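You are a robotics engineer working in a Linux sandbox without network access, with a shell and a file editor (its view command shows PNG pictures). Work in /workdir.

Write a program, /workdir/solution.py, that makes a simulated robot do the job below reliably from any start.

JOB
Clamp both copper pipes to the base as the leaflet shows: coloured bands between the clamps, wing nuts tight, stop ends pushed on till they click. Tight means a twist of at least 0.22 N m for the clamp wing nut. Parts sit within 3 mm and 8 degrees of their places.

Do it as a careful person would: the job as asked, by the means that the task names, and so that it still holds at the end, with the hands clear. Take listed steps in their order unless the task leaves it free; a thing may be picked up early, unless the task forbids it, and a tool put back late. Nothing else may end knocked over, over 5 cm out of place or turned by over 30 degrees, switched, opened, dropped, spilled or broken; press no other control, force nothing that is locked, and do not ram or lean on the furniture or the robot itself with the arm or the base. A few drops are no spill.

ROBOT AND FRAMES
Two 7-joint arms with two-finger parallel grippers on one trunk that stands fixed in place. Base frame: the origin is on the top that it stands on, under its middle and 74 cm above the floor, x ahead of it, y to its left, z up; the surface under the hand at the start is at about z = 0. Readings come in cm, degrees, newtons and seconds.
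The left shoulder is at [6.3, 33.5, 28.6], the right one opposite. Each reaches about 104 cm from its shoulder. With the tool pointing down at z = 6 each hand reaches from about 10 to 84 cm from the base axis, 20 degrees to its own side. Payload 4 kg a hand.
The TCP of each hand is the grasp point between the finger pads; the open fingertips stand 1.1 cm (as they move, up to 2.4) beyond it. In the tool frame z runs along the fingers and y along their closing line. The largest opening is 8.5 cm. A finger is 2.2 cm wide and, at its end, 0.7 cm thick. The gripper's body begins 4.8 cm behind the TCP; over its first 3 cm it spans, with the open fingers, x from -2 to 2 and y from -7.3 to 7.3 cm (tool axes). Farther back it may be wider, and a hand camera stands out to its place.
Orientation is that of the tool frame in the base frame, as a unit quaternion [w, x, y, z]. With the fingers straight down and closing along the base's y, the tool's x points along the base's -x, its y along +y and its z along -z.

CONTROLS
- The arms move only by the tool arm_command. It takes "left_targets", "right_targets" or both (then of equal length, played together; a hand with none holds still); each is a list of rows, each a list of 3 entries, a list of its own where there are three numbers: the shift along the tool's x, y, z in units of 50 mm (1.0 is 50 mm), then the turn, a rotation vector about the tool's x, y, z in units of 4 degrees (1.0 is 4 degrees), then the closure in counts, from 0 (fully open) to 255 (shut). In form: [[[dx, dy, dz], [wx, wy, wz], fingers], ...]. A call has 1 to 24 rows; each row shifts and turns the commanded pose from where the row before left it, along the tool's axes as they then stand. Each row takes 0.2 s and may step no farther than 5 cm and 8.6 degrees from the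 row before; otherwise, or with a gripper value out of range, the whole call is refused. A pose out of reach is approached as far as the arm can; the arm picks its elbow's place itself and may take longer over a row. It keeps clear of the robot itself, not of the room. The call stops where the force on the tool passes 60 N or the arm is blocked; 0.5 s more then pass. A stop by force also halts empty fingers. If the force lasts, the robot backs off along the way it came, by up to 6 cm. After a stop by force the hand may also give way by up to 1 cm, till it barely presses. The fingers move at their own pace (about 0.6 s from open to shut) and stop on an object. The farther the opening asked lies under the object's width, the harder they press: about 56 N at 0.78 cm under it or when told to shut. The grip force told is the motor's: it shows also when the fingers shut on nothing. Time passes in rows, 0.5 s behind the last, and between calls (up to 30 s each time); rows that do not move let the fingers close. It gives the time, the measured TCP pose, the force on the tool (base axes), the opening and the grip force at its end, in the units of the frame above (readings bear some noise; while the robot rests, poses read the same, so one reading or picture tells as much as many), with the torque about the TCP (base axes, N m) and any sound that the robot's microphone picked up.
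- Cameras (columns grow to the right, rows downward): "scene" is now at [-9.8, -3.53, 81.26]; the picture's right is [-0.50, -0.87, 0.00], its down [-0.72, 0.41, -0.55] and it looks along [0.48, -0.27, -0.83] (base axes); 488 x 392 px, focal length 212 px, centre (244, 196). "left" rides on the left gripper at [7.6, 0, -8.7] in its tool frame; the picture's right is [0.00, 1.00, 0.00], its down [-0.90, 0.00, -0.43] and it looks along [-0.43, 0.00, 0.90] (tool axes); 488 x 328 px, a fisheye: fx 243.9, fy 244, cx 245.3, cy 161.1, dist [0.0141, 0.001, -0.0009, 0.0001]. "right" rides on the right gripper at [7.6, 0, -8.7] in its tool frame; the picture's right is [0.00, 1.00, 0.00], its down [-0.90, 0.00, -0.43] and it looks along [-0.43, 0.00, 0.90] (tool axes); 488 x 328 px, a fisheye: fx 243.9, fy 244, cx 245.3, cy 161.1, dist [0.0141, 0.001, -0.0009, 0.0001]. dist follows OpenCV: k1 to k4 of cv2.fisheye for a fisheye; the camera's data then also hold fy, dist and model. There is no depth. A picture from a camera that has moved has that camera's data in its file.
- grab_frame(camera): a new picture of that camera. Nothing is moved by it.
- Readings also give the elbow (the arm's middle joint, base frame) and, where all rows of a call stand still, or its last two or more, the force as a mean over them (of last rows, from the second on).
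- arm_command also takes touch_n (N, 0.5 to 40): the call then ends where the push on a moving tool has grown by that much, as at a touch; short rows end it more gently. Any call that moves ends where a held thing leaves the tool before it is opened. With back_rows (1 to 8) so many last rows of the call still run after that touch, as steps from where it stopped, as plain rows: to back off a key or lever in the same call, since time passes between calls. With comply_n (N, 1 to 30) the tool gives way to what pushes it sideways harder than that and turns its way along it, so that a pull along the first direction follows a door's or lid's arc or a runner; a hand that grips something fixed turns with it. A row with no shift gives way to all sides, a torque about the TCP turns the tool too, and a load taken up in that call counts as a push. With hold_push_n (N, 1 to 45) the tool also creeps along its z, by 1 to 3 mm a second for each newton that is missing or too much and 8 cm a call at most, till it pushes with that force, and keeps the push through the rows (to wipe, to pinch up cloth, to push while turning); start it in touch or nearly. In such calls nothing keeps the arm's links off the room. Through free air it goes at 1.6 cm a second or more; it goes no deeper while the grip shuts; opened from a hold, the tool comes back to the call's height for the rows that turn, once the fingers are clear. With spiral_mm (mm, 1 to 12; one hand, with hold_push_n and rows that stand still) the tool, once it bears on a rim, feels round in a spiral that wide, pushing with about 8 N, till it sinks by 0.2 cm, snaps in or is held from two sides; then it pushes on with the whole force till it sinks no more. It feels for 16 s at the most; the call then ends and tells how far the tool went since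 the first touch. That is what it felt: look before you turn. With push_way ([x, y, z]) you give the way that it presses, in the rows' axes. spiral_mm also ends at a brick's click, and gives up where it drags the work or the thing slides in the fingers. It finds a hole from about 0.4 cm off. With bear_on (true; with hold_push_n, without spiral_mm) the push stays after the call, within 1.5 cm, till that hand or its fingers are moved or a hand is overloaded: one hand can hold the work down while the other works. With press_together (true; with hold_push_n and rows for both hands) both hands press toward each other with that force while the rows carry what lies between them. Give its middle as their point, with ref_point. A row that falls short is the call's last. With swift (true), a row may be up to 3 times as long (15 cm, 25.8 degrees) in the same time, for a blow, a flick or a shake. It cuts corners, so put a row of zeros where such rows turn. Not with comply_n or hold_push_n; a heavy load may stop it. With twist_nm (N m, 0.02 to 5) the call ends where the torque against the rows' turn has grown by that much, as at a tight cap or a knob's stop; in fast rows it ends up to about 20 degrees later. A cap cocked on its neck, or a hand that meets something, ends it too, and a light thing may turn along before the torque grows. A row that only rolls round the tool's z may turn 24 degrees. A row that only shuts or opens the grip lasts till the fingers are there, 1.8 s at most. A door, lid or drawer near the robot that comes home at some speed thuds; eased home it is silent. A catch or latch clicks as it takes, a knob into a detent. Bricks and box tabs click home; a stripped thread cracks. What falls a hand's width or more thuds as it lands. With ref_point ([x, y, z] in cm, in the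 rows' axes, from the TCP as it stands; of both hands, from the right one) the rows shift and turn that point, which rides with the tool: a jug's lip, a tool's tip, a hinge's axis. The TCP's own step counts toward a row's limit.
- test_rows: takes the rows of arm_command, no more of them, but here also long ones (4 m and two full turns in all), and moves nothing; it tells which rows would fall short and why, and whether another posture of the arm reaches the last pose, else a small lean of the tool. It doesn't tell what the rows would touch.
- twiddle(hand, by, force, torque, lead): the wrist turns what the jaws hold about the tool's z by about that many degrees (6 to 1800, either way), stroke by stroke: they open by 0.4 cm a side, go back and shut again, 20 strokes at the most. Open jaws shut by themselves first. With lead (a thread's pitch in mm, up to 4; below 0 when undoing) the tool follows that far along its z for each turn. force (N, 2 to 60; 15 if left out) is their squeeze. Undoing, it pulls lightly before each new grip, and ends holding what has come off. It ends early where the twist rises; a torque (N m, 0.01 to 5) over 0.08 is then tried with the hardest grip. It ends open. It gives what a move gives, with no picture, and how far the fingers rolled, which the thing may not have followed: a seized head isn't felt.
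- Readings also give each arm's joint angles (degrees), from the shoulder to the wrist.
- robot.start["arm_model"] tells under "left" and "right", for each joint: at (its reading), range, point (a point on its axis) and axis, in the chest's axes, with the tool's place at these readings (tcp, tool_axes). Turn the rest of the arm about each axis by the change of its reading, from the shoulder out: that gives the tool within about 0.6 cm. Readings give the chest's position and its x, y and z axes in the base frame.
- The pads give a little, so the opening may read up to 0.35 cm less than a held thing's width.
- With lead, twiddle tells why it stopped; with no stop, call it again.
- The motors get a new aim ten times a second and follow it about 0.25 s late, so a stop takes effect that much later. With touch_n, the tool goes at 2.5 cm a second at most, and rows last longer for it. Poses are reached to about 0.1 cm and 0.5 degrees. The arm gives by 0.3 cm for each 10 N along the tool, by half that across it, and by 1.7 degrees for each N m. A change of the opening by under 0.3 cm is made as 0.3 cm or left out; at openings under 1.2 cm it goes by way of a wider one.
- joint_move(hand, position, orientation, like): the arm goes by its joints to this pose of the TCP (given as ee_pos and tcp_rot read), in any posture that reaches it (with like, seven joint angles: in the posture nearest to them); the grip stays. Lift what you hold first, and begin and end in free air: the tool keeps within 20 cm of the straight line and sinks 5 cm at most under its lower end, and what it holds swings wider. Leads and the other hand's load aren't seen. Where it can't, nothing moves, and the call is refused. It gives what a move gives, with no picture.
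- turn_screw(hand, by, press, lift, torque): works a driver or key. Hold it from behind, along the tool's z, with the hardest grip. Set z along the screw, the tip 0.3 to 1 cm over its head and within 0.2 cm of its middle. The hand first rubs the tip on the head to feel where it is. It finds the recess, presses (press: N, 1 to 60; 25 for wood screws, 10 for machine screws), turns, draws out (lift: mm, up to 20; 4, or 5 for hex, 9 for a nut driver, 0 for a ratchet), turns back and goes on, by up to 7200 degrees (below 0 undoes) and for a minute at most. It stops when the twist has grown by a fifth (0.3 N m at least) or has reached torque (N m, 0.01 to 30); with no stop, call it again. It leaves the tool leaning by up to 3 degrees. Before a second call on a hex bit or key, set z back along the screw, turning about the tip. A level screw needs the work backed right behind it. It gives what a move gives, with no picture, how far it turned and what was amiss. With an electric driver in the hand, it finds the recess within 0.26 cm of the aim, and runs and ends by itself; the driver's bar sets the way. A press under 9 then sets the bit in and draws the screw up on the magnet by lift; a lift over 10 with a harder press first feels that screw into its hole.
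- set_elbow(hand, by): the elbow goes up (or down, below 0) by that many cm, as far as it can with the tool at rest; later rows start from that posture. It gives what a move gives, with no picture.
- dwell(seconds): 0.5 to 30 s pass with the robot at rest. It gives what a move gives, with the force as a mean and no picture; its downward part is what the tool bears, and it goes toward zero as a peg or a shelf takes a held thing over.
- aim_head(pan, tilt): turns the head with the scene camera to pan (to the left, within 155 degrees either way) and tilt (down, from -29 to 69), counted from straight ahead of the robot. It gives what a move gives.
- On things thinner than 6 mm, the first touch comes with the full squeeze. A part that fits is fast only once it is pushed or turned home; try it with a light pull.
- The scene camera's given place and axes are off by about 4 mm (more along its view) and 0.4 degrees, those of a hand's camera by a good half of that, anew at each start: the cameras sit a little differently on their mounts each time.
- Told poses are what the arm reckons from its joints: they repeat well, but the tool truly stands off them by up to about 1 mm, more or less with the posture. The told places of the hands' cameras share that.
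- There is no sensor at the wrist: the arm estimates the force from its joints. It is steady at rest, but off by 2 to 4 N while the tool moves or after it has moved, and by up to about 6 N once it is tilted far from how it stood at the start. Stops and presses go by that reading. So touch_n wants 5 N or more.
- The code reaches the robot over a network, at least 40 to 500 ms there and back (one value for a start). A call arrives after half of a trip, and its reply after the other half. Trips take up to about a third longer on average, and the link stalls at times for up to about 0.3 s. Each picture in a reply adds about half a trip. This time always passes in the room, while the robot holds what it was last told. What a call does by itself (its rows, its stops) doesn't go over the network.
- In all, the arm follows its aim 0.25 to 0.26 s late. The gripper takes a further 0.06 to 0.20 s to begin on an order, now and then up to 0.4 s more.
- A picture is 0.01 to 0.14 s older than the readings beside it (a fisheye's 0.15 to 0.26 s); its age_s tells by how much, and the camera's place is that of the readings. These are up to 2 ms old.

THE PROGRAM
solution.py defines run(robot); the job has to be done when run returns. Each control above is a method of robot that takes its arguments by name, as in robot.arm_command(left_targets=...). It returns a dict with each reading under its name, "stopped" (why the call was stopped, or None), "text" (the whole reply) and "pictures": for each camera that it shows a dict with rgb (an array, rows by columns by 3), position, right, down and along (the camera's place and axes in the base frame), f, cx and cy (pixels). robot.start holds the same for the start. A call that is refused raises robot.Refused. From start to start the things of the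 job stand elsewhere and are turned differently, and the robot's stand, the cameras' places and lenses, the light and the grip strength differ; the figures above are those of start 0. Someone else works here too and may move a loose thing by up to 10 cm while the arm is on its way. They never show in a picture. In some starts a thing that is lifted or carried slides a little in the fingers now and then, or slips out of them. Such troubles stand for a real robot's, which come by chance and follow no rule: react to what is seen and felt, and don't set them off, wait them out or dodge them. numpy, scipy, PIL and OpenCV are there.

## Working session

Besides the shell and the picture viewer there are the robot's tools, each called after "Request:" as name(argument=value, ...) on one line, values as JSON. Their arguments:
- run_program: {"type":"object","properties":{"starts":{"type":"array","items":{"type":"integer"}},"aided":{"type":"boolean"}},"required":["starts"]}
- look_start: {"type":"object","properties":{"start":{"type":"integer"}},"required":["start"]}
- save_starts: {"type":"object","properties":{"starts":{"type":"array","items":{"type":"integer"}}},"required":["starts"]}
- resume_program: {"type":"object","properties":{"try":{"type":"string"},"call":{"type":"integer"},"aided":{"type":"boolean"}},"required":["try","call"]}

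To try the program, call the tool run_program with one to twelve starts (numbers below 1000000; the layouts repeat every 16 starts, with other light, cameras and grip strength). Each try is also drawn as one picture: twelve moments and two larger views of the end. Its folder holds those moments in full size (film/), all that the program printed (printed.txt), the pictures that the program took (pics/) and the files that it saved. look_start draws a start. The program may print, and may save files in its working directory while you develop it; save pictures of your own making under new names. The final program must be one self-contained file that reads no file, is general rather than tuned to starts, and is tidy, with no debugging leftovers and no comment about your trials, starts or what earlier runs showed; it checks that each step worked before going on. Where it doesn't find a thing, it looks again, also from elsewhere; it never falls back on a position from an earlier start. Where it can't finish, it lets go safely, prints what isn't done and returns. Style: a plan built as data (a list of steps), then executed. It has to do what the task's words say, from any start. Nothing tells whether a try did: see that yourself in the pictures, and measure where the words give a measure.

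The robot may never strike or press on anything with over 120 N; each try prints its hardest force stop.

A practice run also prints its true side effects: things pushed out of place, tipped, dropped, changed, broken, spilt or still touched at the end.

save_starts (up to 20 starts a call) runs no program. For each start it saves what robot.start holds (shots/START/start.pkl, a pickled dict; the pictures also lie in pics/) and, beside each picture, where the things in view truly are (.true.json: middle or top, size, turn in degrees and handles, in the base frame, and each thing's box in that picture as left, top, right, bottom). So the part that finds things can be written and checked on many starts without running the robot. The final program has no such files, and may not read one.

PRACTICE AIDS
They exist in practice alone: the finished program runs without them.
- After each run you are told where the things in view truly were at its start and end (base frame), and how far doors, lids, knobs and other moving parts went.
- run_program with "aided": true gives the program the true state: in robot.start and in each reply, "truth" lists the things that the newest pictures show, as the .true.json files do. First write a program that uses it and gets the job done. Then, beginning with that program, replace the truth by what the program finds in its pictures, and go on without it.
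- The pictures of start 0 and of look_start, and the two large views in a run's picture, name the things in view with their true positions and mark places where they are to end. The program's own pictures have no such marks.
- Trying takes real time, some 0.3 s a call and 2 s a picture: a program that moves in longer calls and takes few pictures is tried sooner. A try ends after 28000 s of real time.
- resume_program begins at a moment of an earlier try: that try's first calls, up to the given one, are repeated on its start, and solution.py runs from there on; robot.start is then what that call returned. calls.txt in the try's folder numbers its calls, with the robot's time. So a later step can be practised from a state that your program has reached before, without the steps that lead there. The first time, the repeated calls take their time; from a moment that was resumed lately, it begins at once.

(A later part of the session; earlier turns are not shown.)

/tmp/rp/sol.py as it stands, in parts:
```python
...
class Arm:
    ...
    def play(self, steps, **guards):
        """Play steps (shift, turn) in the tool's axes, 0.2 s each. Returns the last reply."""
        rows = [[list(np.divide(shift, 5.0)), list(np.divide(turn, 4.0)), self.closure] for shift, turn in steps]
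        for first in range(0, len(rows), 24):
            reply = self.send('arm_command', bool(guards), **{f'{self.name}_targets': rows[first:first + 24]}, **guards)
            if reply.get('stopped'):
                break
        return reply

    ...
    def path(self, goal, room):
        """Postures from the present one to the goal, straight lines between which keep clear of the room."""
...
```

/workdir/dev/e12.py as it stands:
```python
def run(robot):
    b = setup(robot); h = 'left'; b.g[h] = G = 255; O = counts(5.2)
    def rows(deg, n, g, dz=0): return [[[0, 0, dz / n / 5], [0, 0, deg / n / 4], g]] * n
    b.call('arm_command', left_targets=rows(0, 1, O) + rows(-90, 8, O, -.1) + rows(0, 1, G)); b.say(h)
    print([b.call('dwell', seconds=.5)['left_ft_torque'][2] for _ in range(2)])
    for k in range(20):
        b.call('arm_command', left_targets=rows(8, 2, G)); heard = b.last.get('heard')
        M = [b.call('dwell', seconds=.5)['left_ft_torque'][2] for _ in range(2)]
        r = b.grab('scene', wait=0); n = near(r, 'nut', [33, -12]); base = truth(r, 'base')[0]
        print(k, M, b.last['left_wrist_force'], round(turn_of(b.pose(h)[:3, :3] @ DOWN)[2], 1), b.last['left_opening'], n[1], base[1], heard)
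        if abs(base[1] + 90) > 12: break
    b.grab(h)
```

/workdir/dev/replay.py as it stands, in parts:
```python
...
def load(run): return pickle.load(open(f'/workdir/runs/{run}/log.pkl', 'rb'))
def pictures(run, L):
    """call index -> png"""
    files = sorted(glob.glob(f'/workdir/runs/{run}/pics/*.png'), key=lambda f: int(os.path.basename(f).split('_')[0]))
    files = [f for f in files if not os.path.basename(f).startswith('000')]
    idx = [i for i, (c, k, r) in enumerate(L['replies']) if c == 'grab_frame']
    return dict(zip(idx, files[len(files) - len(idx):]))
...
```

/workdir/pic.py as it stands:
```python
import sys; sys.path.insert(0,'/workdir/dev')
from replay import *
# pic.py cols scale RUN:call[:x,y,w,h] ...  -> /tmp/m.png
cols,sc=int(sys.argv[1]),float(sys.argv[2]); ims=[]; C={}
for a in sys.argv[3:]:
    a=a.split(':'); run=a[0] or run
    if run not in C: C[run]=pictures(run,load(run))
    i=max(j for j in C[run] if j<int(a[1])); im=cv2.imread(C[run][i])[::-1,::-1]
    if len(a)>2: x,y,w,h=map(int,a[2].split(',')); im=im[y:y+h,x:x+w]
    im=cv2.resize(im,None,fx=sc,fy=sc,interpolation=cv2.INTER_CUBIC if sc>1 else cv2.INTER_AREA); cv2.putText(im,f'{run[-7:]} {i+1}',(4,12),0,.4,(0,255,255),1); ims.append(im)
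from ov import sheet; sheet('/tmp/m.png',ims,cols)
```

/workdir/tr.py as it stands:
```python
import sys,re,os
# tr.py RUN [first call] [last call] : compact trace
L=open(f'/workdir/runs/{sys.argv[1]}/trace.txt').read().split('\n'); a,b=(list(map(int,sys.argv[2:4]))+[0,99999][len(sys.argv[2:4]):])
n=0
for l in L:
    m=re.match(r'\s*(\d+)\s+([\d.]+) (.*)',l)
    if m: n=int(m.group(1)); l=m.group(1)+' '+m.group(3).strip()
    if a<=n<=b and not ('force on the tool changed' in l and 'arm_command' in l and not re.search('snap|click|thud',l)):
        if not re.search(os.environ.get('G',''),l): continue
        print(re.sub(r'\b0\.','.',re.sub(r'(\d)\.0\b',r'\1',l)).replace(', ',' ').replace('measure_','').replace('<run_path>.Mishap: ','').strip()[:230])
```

Request:
run_program(starts=[104,106,108,107])

```text
start 104: the program ran to its end; ended at 675 s after 386 calls; force stops 0; side effects: none; picture: runs/032_start104/film.png
truly, at the start (base frame, cm): 
truly, at the end (base frame, cm): clamp shell middle [33.0, -12.0, 1.7], turned 90.0 degrees; clamp shell middle [33.0, -23.9, 3.5], turned -90.0 degrees; clamp cover plate middle [8.2, -2.6, 0.5], turned 9.0 degrees; clamp shell middle [33.0, -24.0, 1.7], turned 90.0 degrees; clamp shell middle [33.0, -12.0, 3.5], turned 90.0 degrees; clamp cover plate middle [33.0, -24.0, 4.3], turned 90.0 degrees; red banded pipe middle [31.2, -15.9, 2.6], turned 0.0 degrees; blue banded pipe middle [34.8, -20.3, 2.6], turned 13.0 degrees; clamp wing nut middle [25.5, -61.0, 0.6], turned -31.0 degrees; pipe stop end middle [15.4, -13.4, 1.5], turned 110.0 degrees; pipe stop end middle [16.9, -27.7, 1.5], turned 102.0 degrees; clamp base middle [33.0, -18.0, 2.8], turned -90.0 degrees; red pipe holder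 middle [44.2, -3.1, 0.8], turned -94.0 degrees; blue pipe holder middle [45.5, -37.0, 0.8], turned -90.0 degrees
put an upper shell on stud 1: the fingers did not close on the clamp shell as they should
put a cover plate on stud 2: the cover plate cannot be taken as it lies
put a cover plate on stud 2: the cover plate cannot be taken as it lies
put a cover plate on stud 2: the cover plate cannot be taken as it lies
put a cover plate on stud 2: the cover plate cannot be taken as it lies
dev: gave up

start 106: the program ran to its end; ended at 1155 s after 610 calls; force stops 0; side effects: cl nut1 is still touched; picture: runs/032_start106/film.png
truly, at the start (base frame, cm): 
truly, at the end (base frame, cm): clamp cover plate middle [40.8, 23.9, 4.3], turned 158.0 degrees; clamp cover plate middle [29.7, 28.6, 4.3], turned -21.0 degrees; red banded pipe middle [32.6, 25.4, 2.6], turned 68.0 degrees; blue banded pipe middle [37.8, 27.1, 2.6], turned 71.0 degrees; clamp wing nut middle [32.7, -14.2, 11.1], turned 135.0 degrees; pipe stop end middle [18.4, 1.6, 1.5], turned 84.0 degrees; pipe stop end middle [14.1, -7.0, 1.5], turned 90.0 degrees; blue pipe holder middle [44.7, -28.7, 0.8], turned -91.0 degrees; pipe run leaflet middle [65.0, -19.5, 13.3], turned -97.0 degrees; red pipe holder middle [49.7, 11.6, 0.8], turned -90.0 degrees; clamp base middle [35.4, 26.2, 2.8], turned -23.0 degrees
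lay the blue pipe in the shells: stopped in row 4 (right hand): the held thing left the tool; the commanded pose is now the measured one
put an upper shell on stud 2: the fingers did not close on the clamp shell as they should
start a wing nut on stud 1: the base is not seen where it was
start a wing nut on stud 1: the wing nut is not where it was
start a wing nut on stud 1: the base is not seen where it was
dev: gave up

start 108: the program ran to its end; ended at 1451 s after 737 calls; force stops 0; side effects: cl red is still touched; picture: runs/032_start108/film.png
truly, at the start (base frame, cm): 
truly, at the end (base frame, cm): clamp shell middle [27.8, 11.5, 1.7], turned 90.0 degrees; clamp shell middle [27.8, 11.6, 3.5], turned 90.0 degrees; clamp cover plate middle [27.7, -0.4, 4.2], turned -91.0 degrees; clamp cover plate middle [27.8, 11.6, 4.2], turned 89.0 degrees; red banded pipe middle [26.0, 7.5, 2.6], turned -30.0 degrees; blue banded pipe middle [29.6, 3.5, 2.6], turned 168.0 degrees; clamp wing nut middle [27.7, -0.5, 5.8], turned 110.0 degrees; clamp wing nut middle [27.7, 11.5, 5.8], turned -165.0 degrees; pipe stop end middle [20.2, 21.3, 1.5], turned 63.0 degrees; pipe stop end middle [26.0, 21.6, 2.6], turned 112.0 degrees; clamp base middle [27.7, 5.5, 2.8], turned -90.0 degrees; blue pipe holder middle [40.3, -14.5, 0.8], turned -99.0 degrees; red pipe holder middle [38.0, 25.0, 0.8], turned -86.0 degrees; pipe run leaflet middle [61.1, -5.5, 13.3], turned -90.0 degrees
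put a lower shell on stud 1: the fingers did not close on the clamp shell as they should
lay the blue pipe in the shells: the blue pipe sits badly and cannot be taken
lay the blue pipe in the shells: the blue pipe sits badly and cannot be taken
lay the blue pipe in the shells: the blue pipe sits badly and cannot be taken
push a stop end onto the red pipe: stopped in row 4 (left hand): the arm was blocked; the commanded pose is now the measured one
dev: gave up

start 107: the program ran to its end; ended at 1635 s after 865 calls; force stops 0; side effects: cl red is still touched; cl blue end is still touched; picture: runs/032_start107/film.png
truly, at the start (base frame, cm): 
truly, at the end (base frame, cm): clamp shell middle [32.7, 16.0, 1.7], turned -92.0 degrees; clamp shell middle [33.0, 28.0, 3.5], turned 88.0 degrees; clamp cover plate middle [33.0, 28.1, 4.2], turned 88.0 degrees; clamp shell middle [32.7, 18.7, 3.5], turned 89.0 degrees; clamp cover plate middle [32.6, 16.1, 4.0], turned -97.0 degrees; red banded pipe middle [31.1, 24.1, 2.6], turned 2.0 degrees; blue banded pipe middle [34.6, 20.5, 2.6], turned -176.0 degrees; clamp wing nut middle [33.1, 28.0, 5.9], turned -123.0 degrees; clamp wing nut middle [32.6, 16.0, 5.8], turned 46.0 degrees; pipe stop end middle [12.7, 28.0, 1.5], turned 103.0 degrees; pipe stop end middle [31.5, 37.6, 2.6], turned -26.0 degrees; clamp base middle [32.8, 22.0, 2.8], turned -92.0 degrees; blue pipe holder middle [45.8, 1.8, 0.8], turned -77.0 degrees; red pipe holder middle [51.0, 35.0, 0.8], turned -88.0 degrees; pipe run leaflet middle [67.2, 16.6, 13.3], turned -90.0 degrees; black parts bin middle [64.0, 70.0, 3.0], turned -90.0 degrees
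clear the way for the pipes: stopped in row 4 (left hand): the held thing left the tool; the commanded pose is now the measured one
see the stop end home on the red pipe: the fingers do not meet the pipe's end where they should
see the stop end home on the red pipe: the fingers do not meet the pipe's end where they should
see the stop end home on the red pipe: the fingers do not meet the pipe's end where they should
see the stop end home on the red pipe: the fingers do not meet the pipe's end where they should
dev: gave up
```

```bash
cd /workdir; G='STEP (9|10)|RECOVER|\*|take|set_down|base|search' python3 tr.py 032_start106 440 610 | cut -c1-150; python3 - <<'E'
import sys; sys.path.insert(0,'dev')
from replay import *
L=load('032_start106'); print(L['states'][10]['call'])
E
```

```text
441 take right lean 40 open 3.87 q[75 34 -2 117 10 69 6] stage [40 24 0] cpu 4
449 set_down nut [40 24 0] up[0 0 1] .70
460 take right lean 0 open 3.87 q[58 58 -2 44 1 78 78] final
464 base [-.13 .04 .17][.9 1 .1] s0.96 at [32.85 -8.17 .14]
472 base [.03 -.04 -.1][-.8 -.6 -.1] s0.98 at [32.88 -8.21 .04]
482 RECOVER the base is not seen where it was ['run' 'action' 'start_nut' 'feel_in' 'line_up' 'aim' 'base']
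490 set_down nut [40.1 23.9 0] up[0 0 1] .70
490 STEP 10 start a wing nut on stud 1 cpu 111
516 RECOVER the wing nut is not where it was ['run' 'action' 'start_nut' 'fetch' 'take' 'inspect']
519 STEP 10 start a wing nut on stud 1 cpu 132
553 search wing nut False cpu 6
562 take left lean 15 open 3.83 q[70 57 4 51 -16 63 -130] stage [15 -17 1]
569 set_down nut [15 -17 1] up[-.9 0 -.4] .70
583 take right lean 40 open 3.87 q[75 34 -3 117 11 69 6] stage [15 -17 0] cpu 4
591 set_down nut [15 -17 0] up[0 0 1] .70
607 take left lean 0 open 3.87 q[77 38 -4 89 3 54 8] final
610 GIVE UP the base is not seen where it was
409
```

View /workdir/runs/032_start106/film.png

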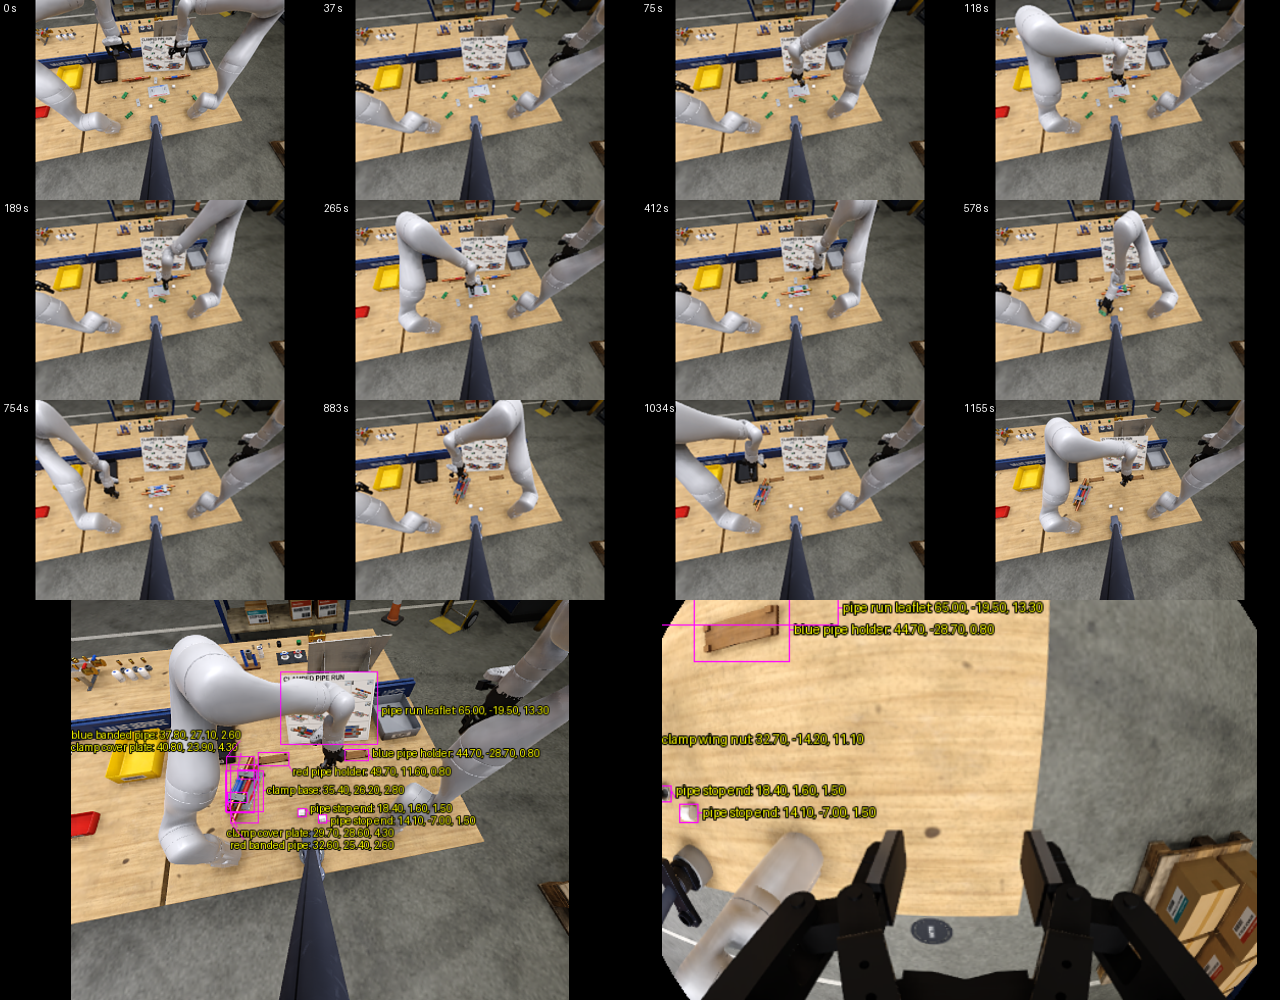

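```bash
cd /workdir; cat > cl.py <<'E'
import sys; sys.path.insert(0,'/workdir/dev')
from replay import *
# cl.py RUN a b : calls
L=load(sys.argv[1])
for j in range(int(sys.argv[2])-1,int(sys.argv[3])):
    c,k,r=L['replies'][j]
    if c in('dwell','grab_frame'): continue
    if isinstance(r,str): print(j+1,c,r[:80]); continue
    h=k.get('hand') or ('left' if 'left_targets' in k else 'right'); rows=k.get(h+'_targets') or []
    sh=np.round(np.sum([x[0] for x in rows],0)*5,2).tolist() if rows else ''; tn=np.round(np.sum([x[1] for x in rows],0)*4).astype(int).tolist() if rows else ''
    g=[a[:5] for a in k if a.endswith(('_n','_mm','_nm'))]
    print(f"{j+1} {c[:3]} {h[0]} {sh}{tn if tn and any(tn) else ''} {''.join(g)} -> {r[h+'_ee_pos']} F{np.round(r[h+'_wrist_force']).astype(int).tolist()} o{r[h+'_opening']} {str(r.get('stopped') or '').split('): ')[-1][:25]} {r.get('heard') or ''}".replace(', ',' ').replace('-0.0 ','0 ').replace('0.0 ','0 '))
E
python3 cl.py 032_start106 472 490; python3 tr.py 032_start106 464 482 | cut -c1-120; python3 pic.py 3 1 032_start106:472 :482 :500
```

```text
473 arm r [0.19 0.06 0.11][1 -4 0]  -> [32.8 -13.92 8.97] F[1 0 0] o3.87  
474 arm r [0.03 0.05 1.31] touch -> [32.82 -14.03 8.23] F[0 -3 0] o3.87 the force on the tool cha 
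475 arm r [0 0 0.15]  -> [32.82 -14.03 8.23] F[0 -3 2] o3.87  
476 arm r [0 0 0.08][0 0 240]  -> [32.82 -14.03 8.0] F[3 -3 -3] o3.83  
477 arm r [0 0 -0.45]  -> [32.8 -13.9 8.32] F[-2 -1 -12] o3.83  
478 arm r [0.23 -0.1 -3.99]  -> [32.74 -13.95 12.7] F[0 -2 -16] o3.87  
479 joi r   -> [34.17 -14.91 11.98] F[0 -2 -14] o3.93  
480 joi r   -> [32.81 -13.97 12.69] F[2 -1 -13] o3.87  
483 arm l [0 0 -0.1] touch -> [28.02 61.96 30.14] F[-1 0 0] o5.32  
484 arm r [-0.06 -0.04 -1.3] touch -> [32.81 -13.92 13.98] F[1 -1 -16] o3.87  
485 joi r   -> [41.01 5.42 14.44] F[0 -4 -11] o3.87  
486 joi r   -> [40.38 23.8 13.21] F[0 -1 -13] o3.87  
487 arm r [-1.48 -0.07 7.79]  -> [40.97 23.81 7.46] F[-1 -10 18] o3.83  
488 arm r [-0.53 -0.48 4.97][1 0 0] touch -> [40.92 23.79 7.2] F[1 -3 -6] o3.83 the force on the tool cha 
489 arm r [0 0 0.0]  -> [40.86 23.85 6.97] F[1 -2 2] o5.28  
490 arm r [1.53 0.11 -7.85]  -> [40.84 23.82 14.98] F[0 -1 1] o5.28  
464 held [-.07 -.09 -.05][-.9 0 1.4] s0.87 at [32.83 -14.26 10.05]
464 base [-.13 .04 .17][.9 1 .1] s0.96 at [32.85 -8.17 .14]
472 held [.08 0 -.05][-.5 2.8 .3] s0.85 at [32.81 -14.18 6.4]
472 base [.03 -.04 -.1][-.8 -.6 -.1] s0.98 at [32.88 -8.21 .04]
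474 feel_in [-.01 -.1 -.03][.1 -.2 0] F[0 -3 0] q[38 25 0 125 6 30 93] cpu 3
482 held [-.36 -.04 .59][1.7 -13.4 -.8] s0.84 at [33.01 -14.49 9.46]
482 RECOVER the base is not seen where it was ['run' 'action' 'start_nut' 'feel_in' 'line_up' 'aim' 'base']
```

View /tmp/m.png

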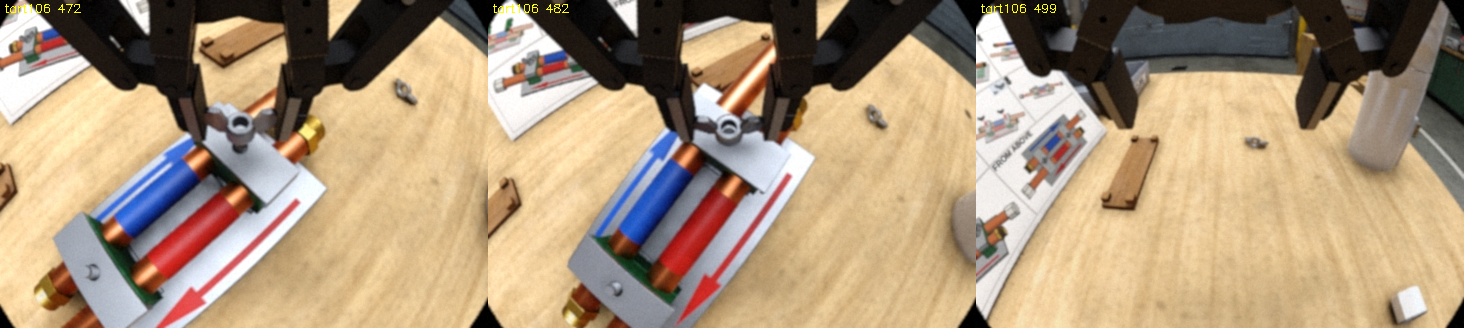

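```bash
cd /workdir; python3 tr.py 032_start107 | awk '/STEP 5/,/STEP 10/' | grep -v 'choose\|inspect\| base ' | cut -c1-130; G='shove|touch_end|fitted|feel_in' python3 tr.py 032_start107 760 865 | cut -c1-200
```

```text
210 STEP 5 lay the blue pipe in the shells cpu 45
221 take left lean 15 open 2.16 q[42 43 0 79 9 71 32] final
224 held [-.04 .19 -.03][0 0 0] s0.78 at [34.64 22.13 11.36]
232 held [0 -.02 0][.1 0 -.1] s0.9 at [34.68 22.1 4.61]
238 feel_in [-.01 .02 -.05][-.3 0 .1] F[1 0 -2] q[35 34 1 125 23 33 35] cpu 3
242 fitted True [-.1 -.07 -.14][.2 0 -.1] s0.92
242 STEP 6 put an upper shell on stud 1 cpu 51
251 take left lean 0 open 6.67 q[63 35 -2 96 2 50 15] final
254 held [.2 -.1 -.09][-.1 -.5 -.1] s0.98 at [32.7 16.29 10.99]
261 held [-.01 .04 -.01][0 0 0] s0.96 at [33.03 16.08 7.09]
267 feel_in [-.06 .02 .06][.3 -.2 -.2] F[0 0 3] q[34 30 2 130 -2 21 -120]
271 fitted True [-.1 .01 .09][-.3 -.1 -.2] s0.96
271 STEP 7 put an upper shell on stud 2 cpu 57
283 take left lean 30 open 6.72 q[-72 29 1 117 -18 61 -20] final
288 held [.07 .12 .29][-.1 3.9 .6] s0.91 at [32.92 28.25 10.65]
296 held [-.02 -.01 -.01][0 0 0] s0.93 at [32.91 27.98 7.07]
303 held [0 -.02 0][0 0 0] s0.92 at [32.93 27.65 7.23]
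310 * arm_command stopped in row 1 (left hand): it sank and bears again or is held from
310 feel_in [-.11 .33 -.02][.2 -.3 -.2] F[1 0 2] q[42 40 1 124 36 46 17] cpu 4
314 fitted True [-.08 .12 -.03][.1 -.2 -.3] s0.98
314 STEP 8 put a cover plate on stud 1 cpu 64
323 take left lean 0 open 7.52 q[44 28 -1 109 0 43 -16] final
326 held [.35 -.11 -.17][-.2 0 0] s0.98 at [32.75 16.31 10.66]
334 held [-.02 -.05 -.01][0 0 .1] s0.98 at [32.99 16.15 6.71]
340 feel_in [0 .04 .14][.2 .2 -.1] F[0 0 2] q[33 29 2 129 -4 22 -118] cpu 3
344 fitted True [.01 -.34 0][-.2 -.1 .3] s0.75
355 held [.44 -.01 .02][-.2 19.8 0] s0.97 at [32.93 16.55 10.51]
363 held [-.06 -.01 -.04][-.1 0 .1] s0.97 at [32.91 16.11 6.81]
367 feel_in [.03 -.04 .1][-.2 -.2 .5] F[0 1 3] q[-10 34 -30 137 -24 8 -82] cpu 3
371 fitted True [.1 -.32 .06][.1 -.1 .1] s0.69
383 held [.38 -.03 -.03][-.5 19.2 -.3] s0.98 at [32.88 16.59 10.48]
391 held [-.03 -.03 -.02][-.1 0 .1] s0.97 at [32.99 16.1 6.74]
393 feel_in [.04 0 .13][0 .1 .1] F[0 1 4] q[-8 33 -28 136 -21 10 -85]
397 fitted True [.09 .26 -.18][.7 .1 -1.5] s0.74
397 STEP 9 put a cover plate on stud 2 cpu 81
407 take left lean 30 open 7.52 q[-27 47 0 80 13 81 21] final
411 held [.04 .14 -.17][-.7 -.3 -.7] s0.95 at [32.89 28.11 10.6]
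418 held [0 0 0][.1 0 -.1] s0.97 at [32.88 27.96 6.7]
420 feel_in [-.01 .01 0][-.1 .1 0] F[2 0 2] q[38 36 0 126 36 43 21] cpu 3
424 fitted True [-.02 -.39 .27][.3 .1 -.4] s0.98
434 held [.03 .1 .02][-.4 0 .6] s0.96 at [32.76 28.18 10.44]
438 held [-.01 .01 -.01][0 0 0] s0.98 at [32.88 27.99 6.71]
444 feel_in [-.03 -.03 .05][0 -.2 -.2] F[2 0 1] q[41 36 3 126 35 42 20]
448 fitted True [-.01 -.1 .27][.4 .2 -.3] s0.91
448 STEP 10 start a wing nut on stud 1 cpu 92
762 feel_in [.03 1.51 .16][1.1 .1 .4] F[1 0 2] q[-31 31 -5 137 -27 21 -37] cpu 5
768 touch_end [30.64 8.73 3.94][128 127 -1] F[0 -2 1] q[58 43 -3 98 3 40 28]
776 shove True 38.5:9/-7 38.4:14/-7 38.2:14/-8 37.8:17/-8 37.8:0/-8
785 fitted True [.05 .83 -.07][-.1 .1 1.7] s0.75
790 touch_end [31.54 41.47 3.61][99 -103 41] F[0 2 2] q[-66 53 -24 115 -13 50 148]
796 RECOVER the fingers do not meet the pipe's end where they should ['run' 'action' 'press_home' 'shove' 'touch_end']
808 fitted True [.15 .79 .1][.2 .1 0] s0.81
813 touch_end [31.43 41.52 3.51][99 -102 41] F[0 2 2] q[-65 53 -23 115 -14 50 150]
819 RECOVER the fingers do not meet the pipe's end where they should ['run' 'action' 'press_home' 'shove' 'touch_end']
831 fitted True [.19 .8 .14][.2 -.1 -.5] s0.83
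836 touch_end [31.36 41.52 3.61][99 -102 41] F[-1 0 1] q[-66 53 -23 115 -14 50 150]
842 RECOVER the fingers do not meet the pipe's end where they should ['run' 'action' 'press_home' 'shove' 'touch_end']
854 fitted True [.17 .83 .1][.3 .1 0] s0.8
859 touch_end [31.41 41.53 3.65][99 -103 41] F[-1 2 1] q[-65 52 -23 115 -14 50 150]
```

```bash
cd /workdir; python3 tr.py 032_start108 | awk '/STEP 5/,/STEP 6/' | grep -v 'choose\|inspect\| base ' | cut -c1-130;  python3 tr.py 032_start108 700 737 | grep -v 'choose\|inspect\| base ' | cut -c1-150; python3 cl.py 032_start108 718 737
```

```text
224 STEP 5 lay the blue pipe in the shells cpu 56
242 take right lean 0 open 2.16 q[30 26 -2 109 2 46 48] final
245 held [0 -.12 0][.1 0 -.1] s0.81 at [29.82 7.03 11.41]
251 held [-.01 .03 -.01][-.1 0 .1] s0.95 at [29.84 7.14 4.56]
253 feel_in [-.01 .08 .04][.1 -.3 .4] F[0 1 0] q[57 41 -3 101 3 38 28] cpu 3
257 fitted True [.02 .21 .08][.1 0 .2] s0.99
257 RECOVER the blue pipe sits badly and cannot be taken ['run' 'action' 'put_on' 'retake']
259 STEP 5 lay the blue pipe in the shells cpu 62
261 fitted True [-.01 .21 .11][.2 0 .2] s0.99
261 RECOVER the blue pipe sits badly and cannot be taken ['run' 'action' 'put_on' 'retake']
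263 STEP 5 lay the blue pipe in the shells cpu 63
265 fitted True [0 .21 .13][.3 0 .2] s1
265 RECOVER the blue pipe sits badly and cannot be taken ['run' 'action' 'put_on' 'retake']
267 STEP 5 lay the blue pipe in the shells cpu 65
269 fitted True [-.01 .2 .13][0 0 .2] s0.97
269 STEP 6 put an upper shell on stud 1 cpu 66
701 held [.07 .09 .05][-.4 0 .5] s0.88 at [26.07 25.52 11.45]
701 fitted True [.1 -.03 0][0 0 .3] s0.88
706 held [-.02 .03 -.02][.6 0 -.8] s0.71 at [26.2 25.35 2.63]
706 fitted True [-.06 .18 0][0 0 -.3] s0.96
712 feel_in [-.06 1.57 -.03][-.1 .2 .2] F[-1 -1 0] q[16 35 -32 139 56 35 -6] cpu 4
717 touch_end [25.81 -6.35 3.94][128 126 -1] F[-1 -1 0] q[40 34 -18 127 25 23 11]
735 * arm_command stopped in row 4 (left hand): the arm was blocked; the commanded pose
737 GIVE UP stopped in row 4 (left hand): the arm was blocked; the commanded pose is now the measured one
737 END cpu 125

718 arm r [0.25 0 -0.0]  -> [25.82 -6.36 3.93] F[-2 -4 0] o0.55  
719 arm l [0.39 0 -0.1]  -> [26.28 23.97 3.95] F[1 8 2] o3.04  
720 arm l [0.39 0 -0.1]  -> [26.29 23.83 3.92] F[1 12 1] o3.04  
721 arm l [0.39 0 -0.1]  -> [26.25 23.29 3.94] F[1 10 -1] o3.04  
722 arm l [0.39 0 -0.1]  -> [26.24 23.26 3.95] F[1 16 -1] o3.04  
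723 arm l [0.39 0 -0.1]  -> [26.21 23.09 3.94] F[0 21 -1] o3.04  
724 arm l [0.39 0 -0.1]  -> [26.07 22.96 3.94] F[-1 24 -1] o3.04  
725 arm l [0.39 0 -0.1]  -> [26.02 22.68 3.96] F[-1 26 0] o3.04  
726 arm l [0.39 0 -0.1]  -> [25.96 22.51 3.96] F[-2 28 0] o3.04  
727 arm l [0.39 0 -0.1]  -> [25.96 22.31 3.95] F[-2 30 0] o3.04  
728 arm l [0.39 0 -0.1]  -> [25.92 22.1 3.96] F[-2 34 1] o3.04  
729 arm l [0.39 0 -0.1]  -> [25.88 21.93 3.96] F[-2 36 -1] o3.04  
730 arm l [0.39 0 -0.1]  -> [25.88 21.83 3.95] F[-1 36 -3] o3.04  
731 arm l [0.39 0 -0.1]  -> [25.89 21.75 3.97] F[-1 37 -4] o3.04  
732 arm l [0.39 0 -0.1]  -> [25.94 21.51 3.93] F[0 36 -6] o3.04  
733 arm l [0.39 0 -0.1]  -> [25.97 21.48 3.93] F[-1 36 -5] o3.04  
734 arm l [0.39 0 -0.1]  -> [25.99 21.43 4.05] F[0 36 -6] o3.04  
735 arm l [0.39 0 -0.1]  -> [26.04 21.28 4.03] F[-1 -1 -7] o3.04 the arm was blocked; the  
736 arm l [0 0 0.0]  -> [26.05 21.31 3.92] F[-1 0 0] o4.44  
737 arm l [-2.71 0.1 -7.53]  -> [26.0 21.23 12.22] F[-1 2 0] o4.44  
```

```bash
cd /workdir; ls; wc -l src/*.py; cat build.py; cat sm.sh
```

```text
build.py
cl.py
crop.py
dev
ed.py
mont.py
pic.py
pics
runs
shots
sm.sh
solution.py
src
start0
tr.py
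up.py
v
   76 src/a_geometry.py
  242 src/b_shapes.py
  169 src/c_view.py
  194 src/d_find.py
  327 src/e_arm.py
  119 src/f_bench.py
  366 src/g_handle.py
  367 src/h_job.py
 1860 total
# build.py [final] | [stop=N] [from=RUN:STEP] [extra.py ...]
import sys, glob, pickle, base64, zlib
src = ''.join(open(f).read() for f in sorted(glob.glob('/workdir/src/[a-z]_*.py')))
args = sys.argv[1:]
if 'final' not in args:
    src += open('/workdir/dev/log.py').read()
    for a in args:
        if a.startswith('stop='): src += f'STOP = {a[5:]}\n'
        elif a.startswith('from='):
            run, step = a[5:].split(':'); L = pickle.load(open(f'/workdir/runs/{run}/log.pkl', 'rb')); s = L['states'][int(step)]
            s['start'] = {k: v for k, v in L['start'].items() if k != 'truth'}
            before = L['resume']['total'] if L['resume'] else 0
            s['total'] = before + s['call']
            print('resume at call', s['total'], 't', L['replies'][s['call'] - 1][2].get('t'))
            src += f'RESUME = pickle.loads(zlib.decompress(base64.b64decode({base64.b64encode(zlib.compress(pickle.dumps(s)))!r})))\n'
        else: src += open(a).read()
open('/workdir/solution.py', 'w').write(src); compile(src, 'solution.py', 'exec'); print(len(src.split('\n')), 'lines')
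# sm.sh RUN : short summary of every start of a run
for d in runs/$1_*; do r=$(basename $d); echo "== $r $(tail -1 $d/printed.txt | cut -c1-60)"; G="${2:-RECOVER|GIVE|shove|draw_up|REFUSED|thud|crack}" python3 tr.py $r | sed "s/\['run' 'action'/[/; s/'//g" | cut -c1-${3:-170}; done
```

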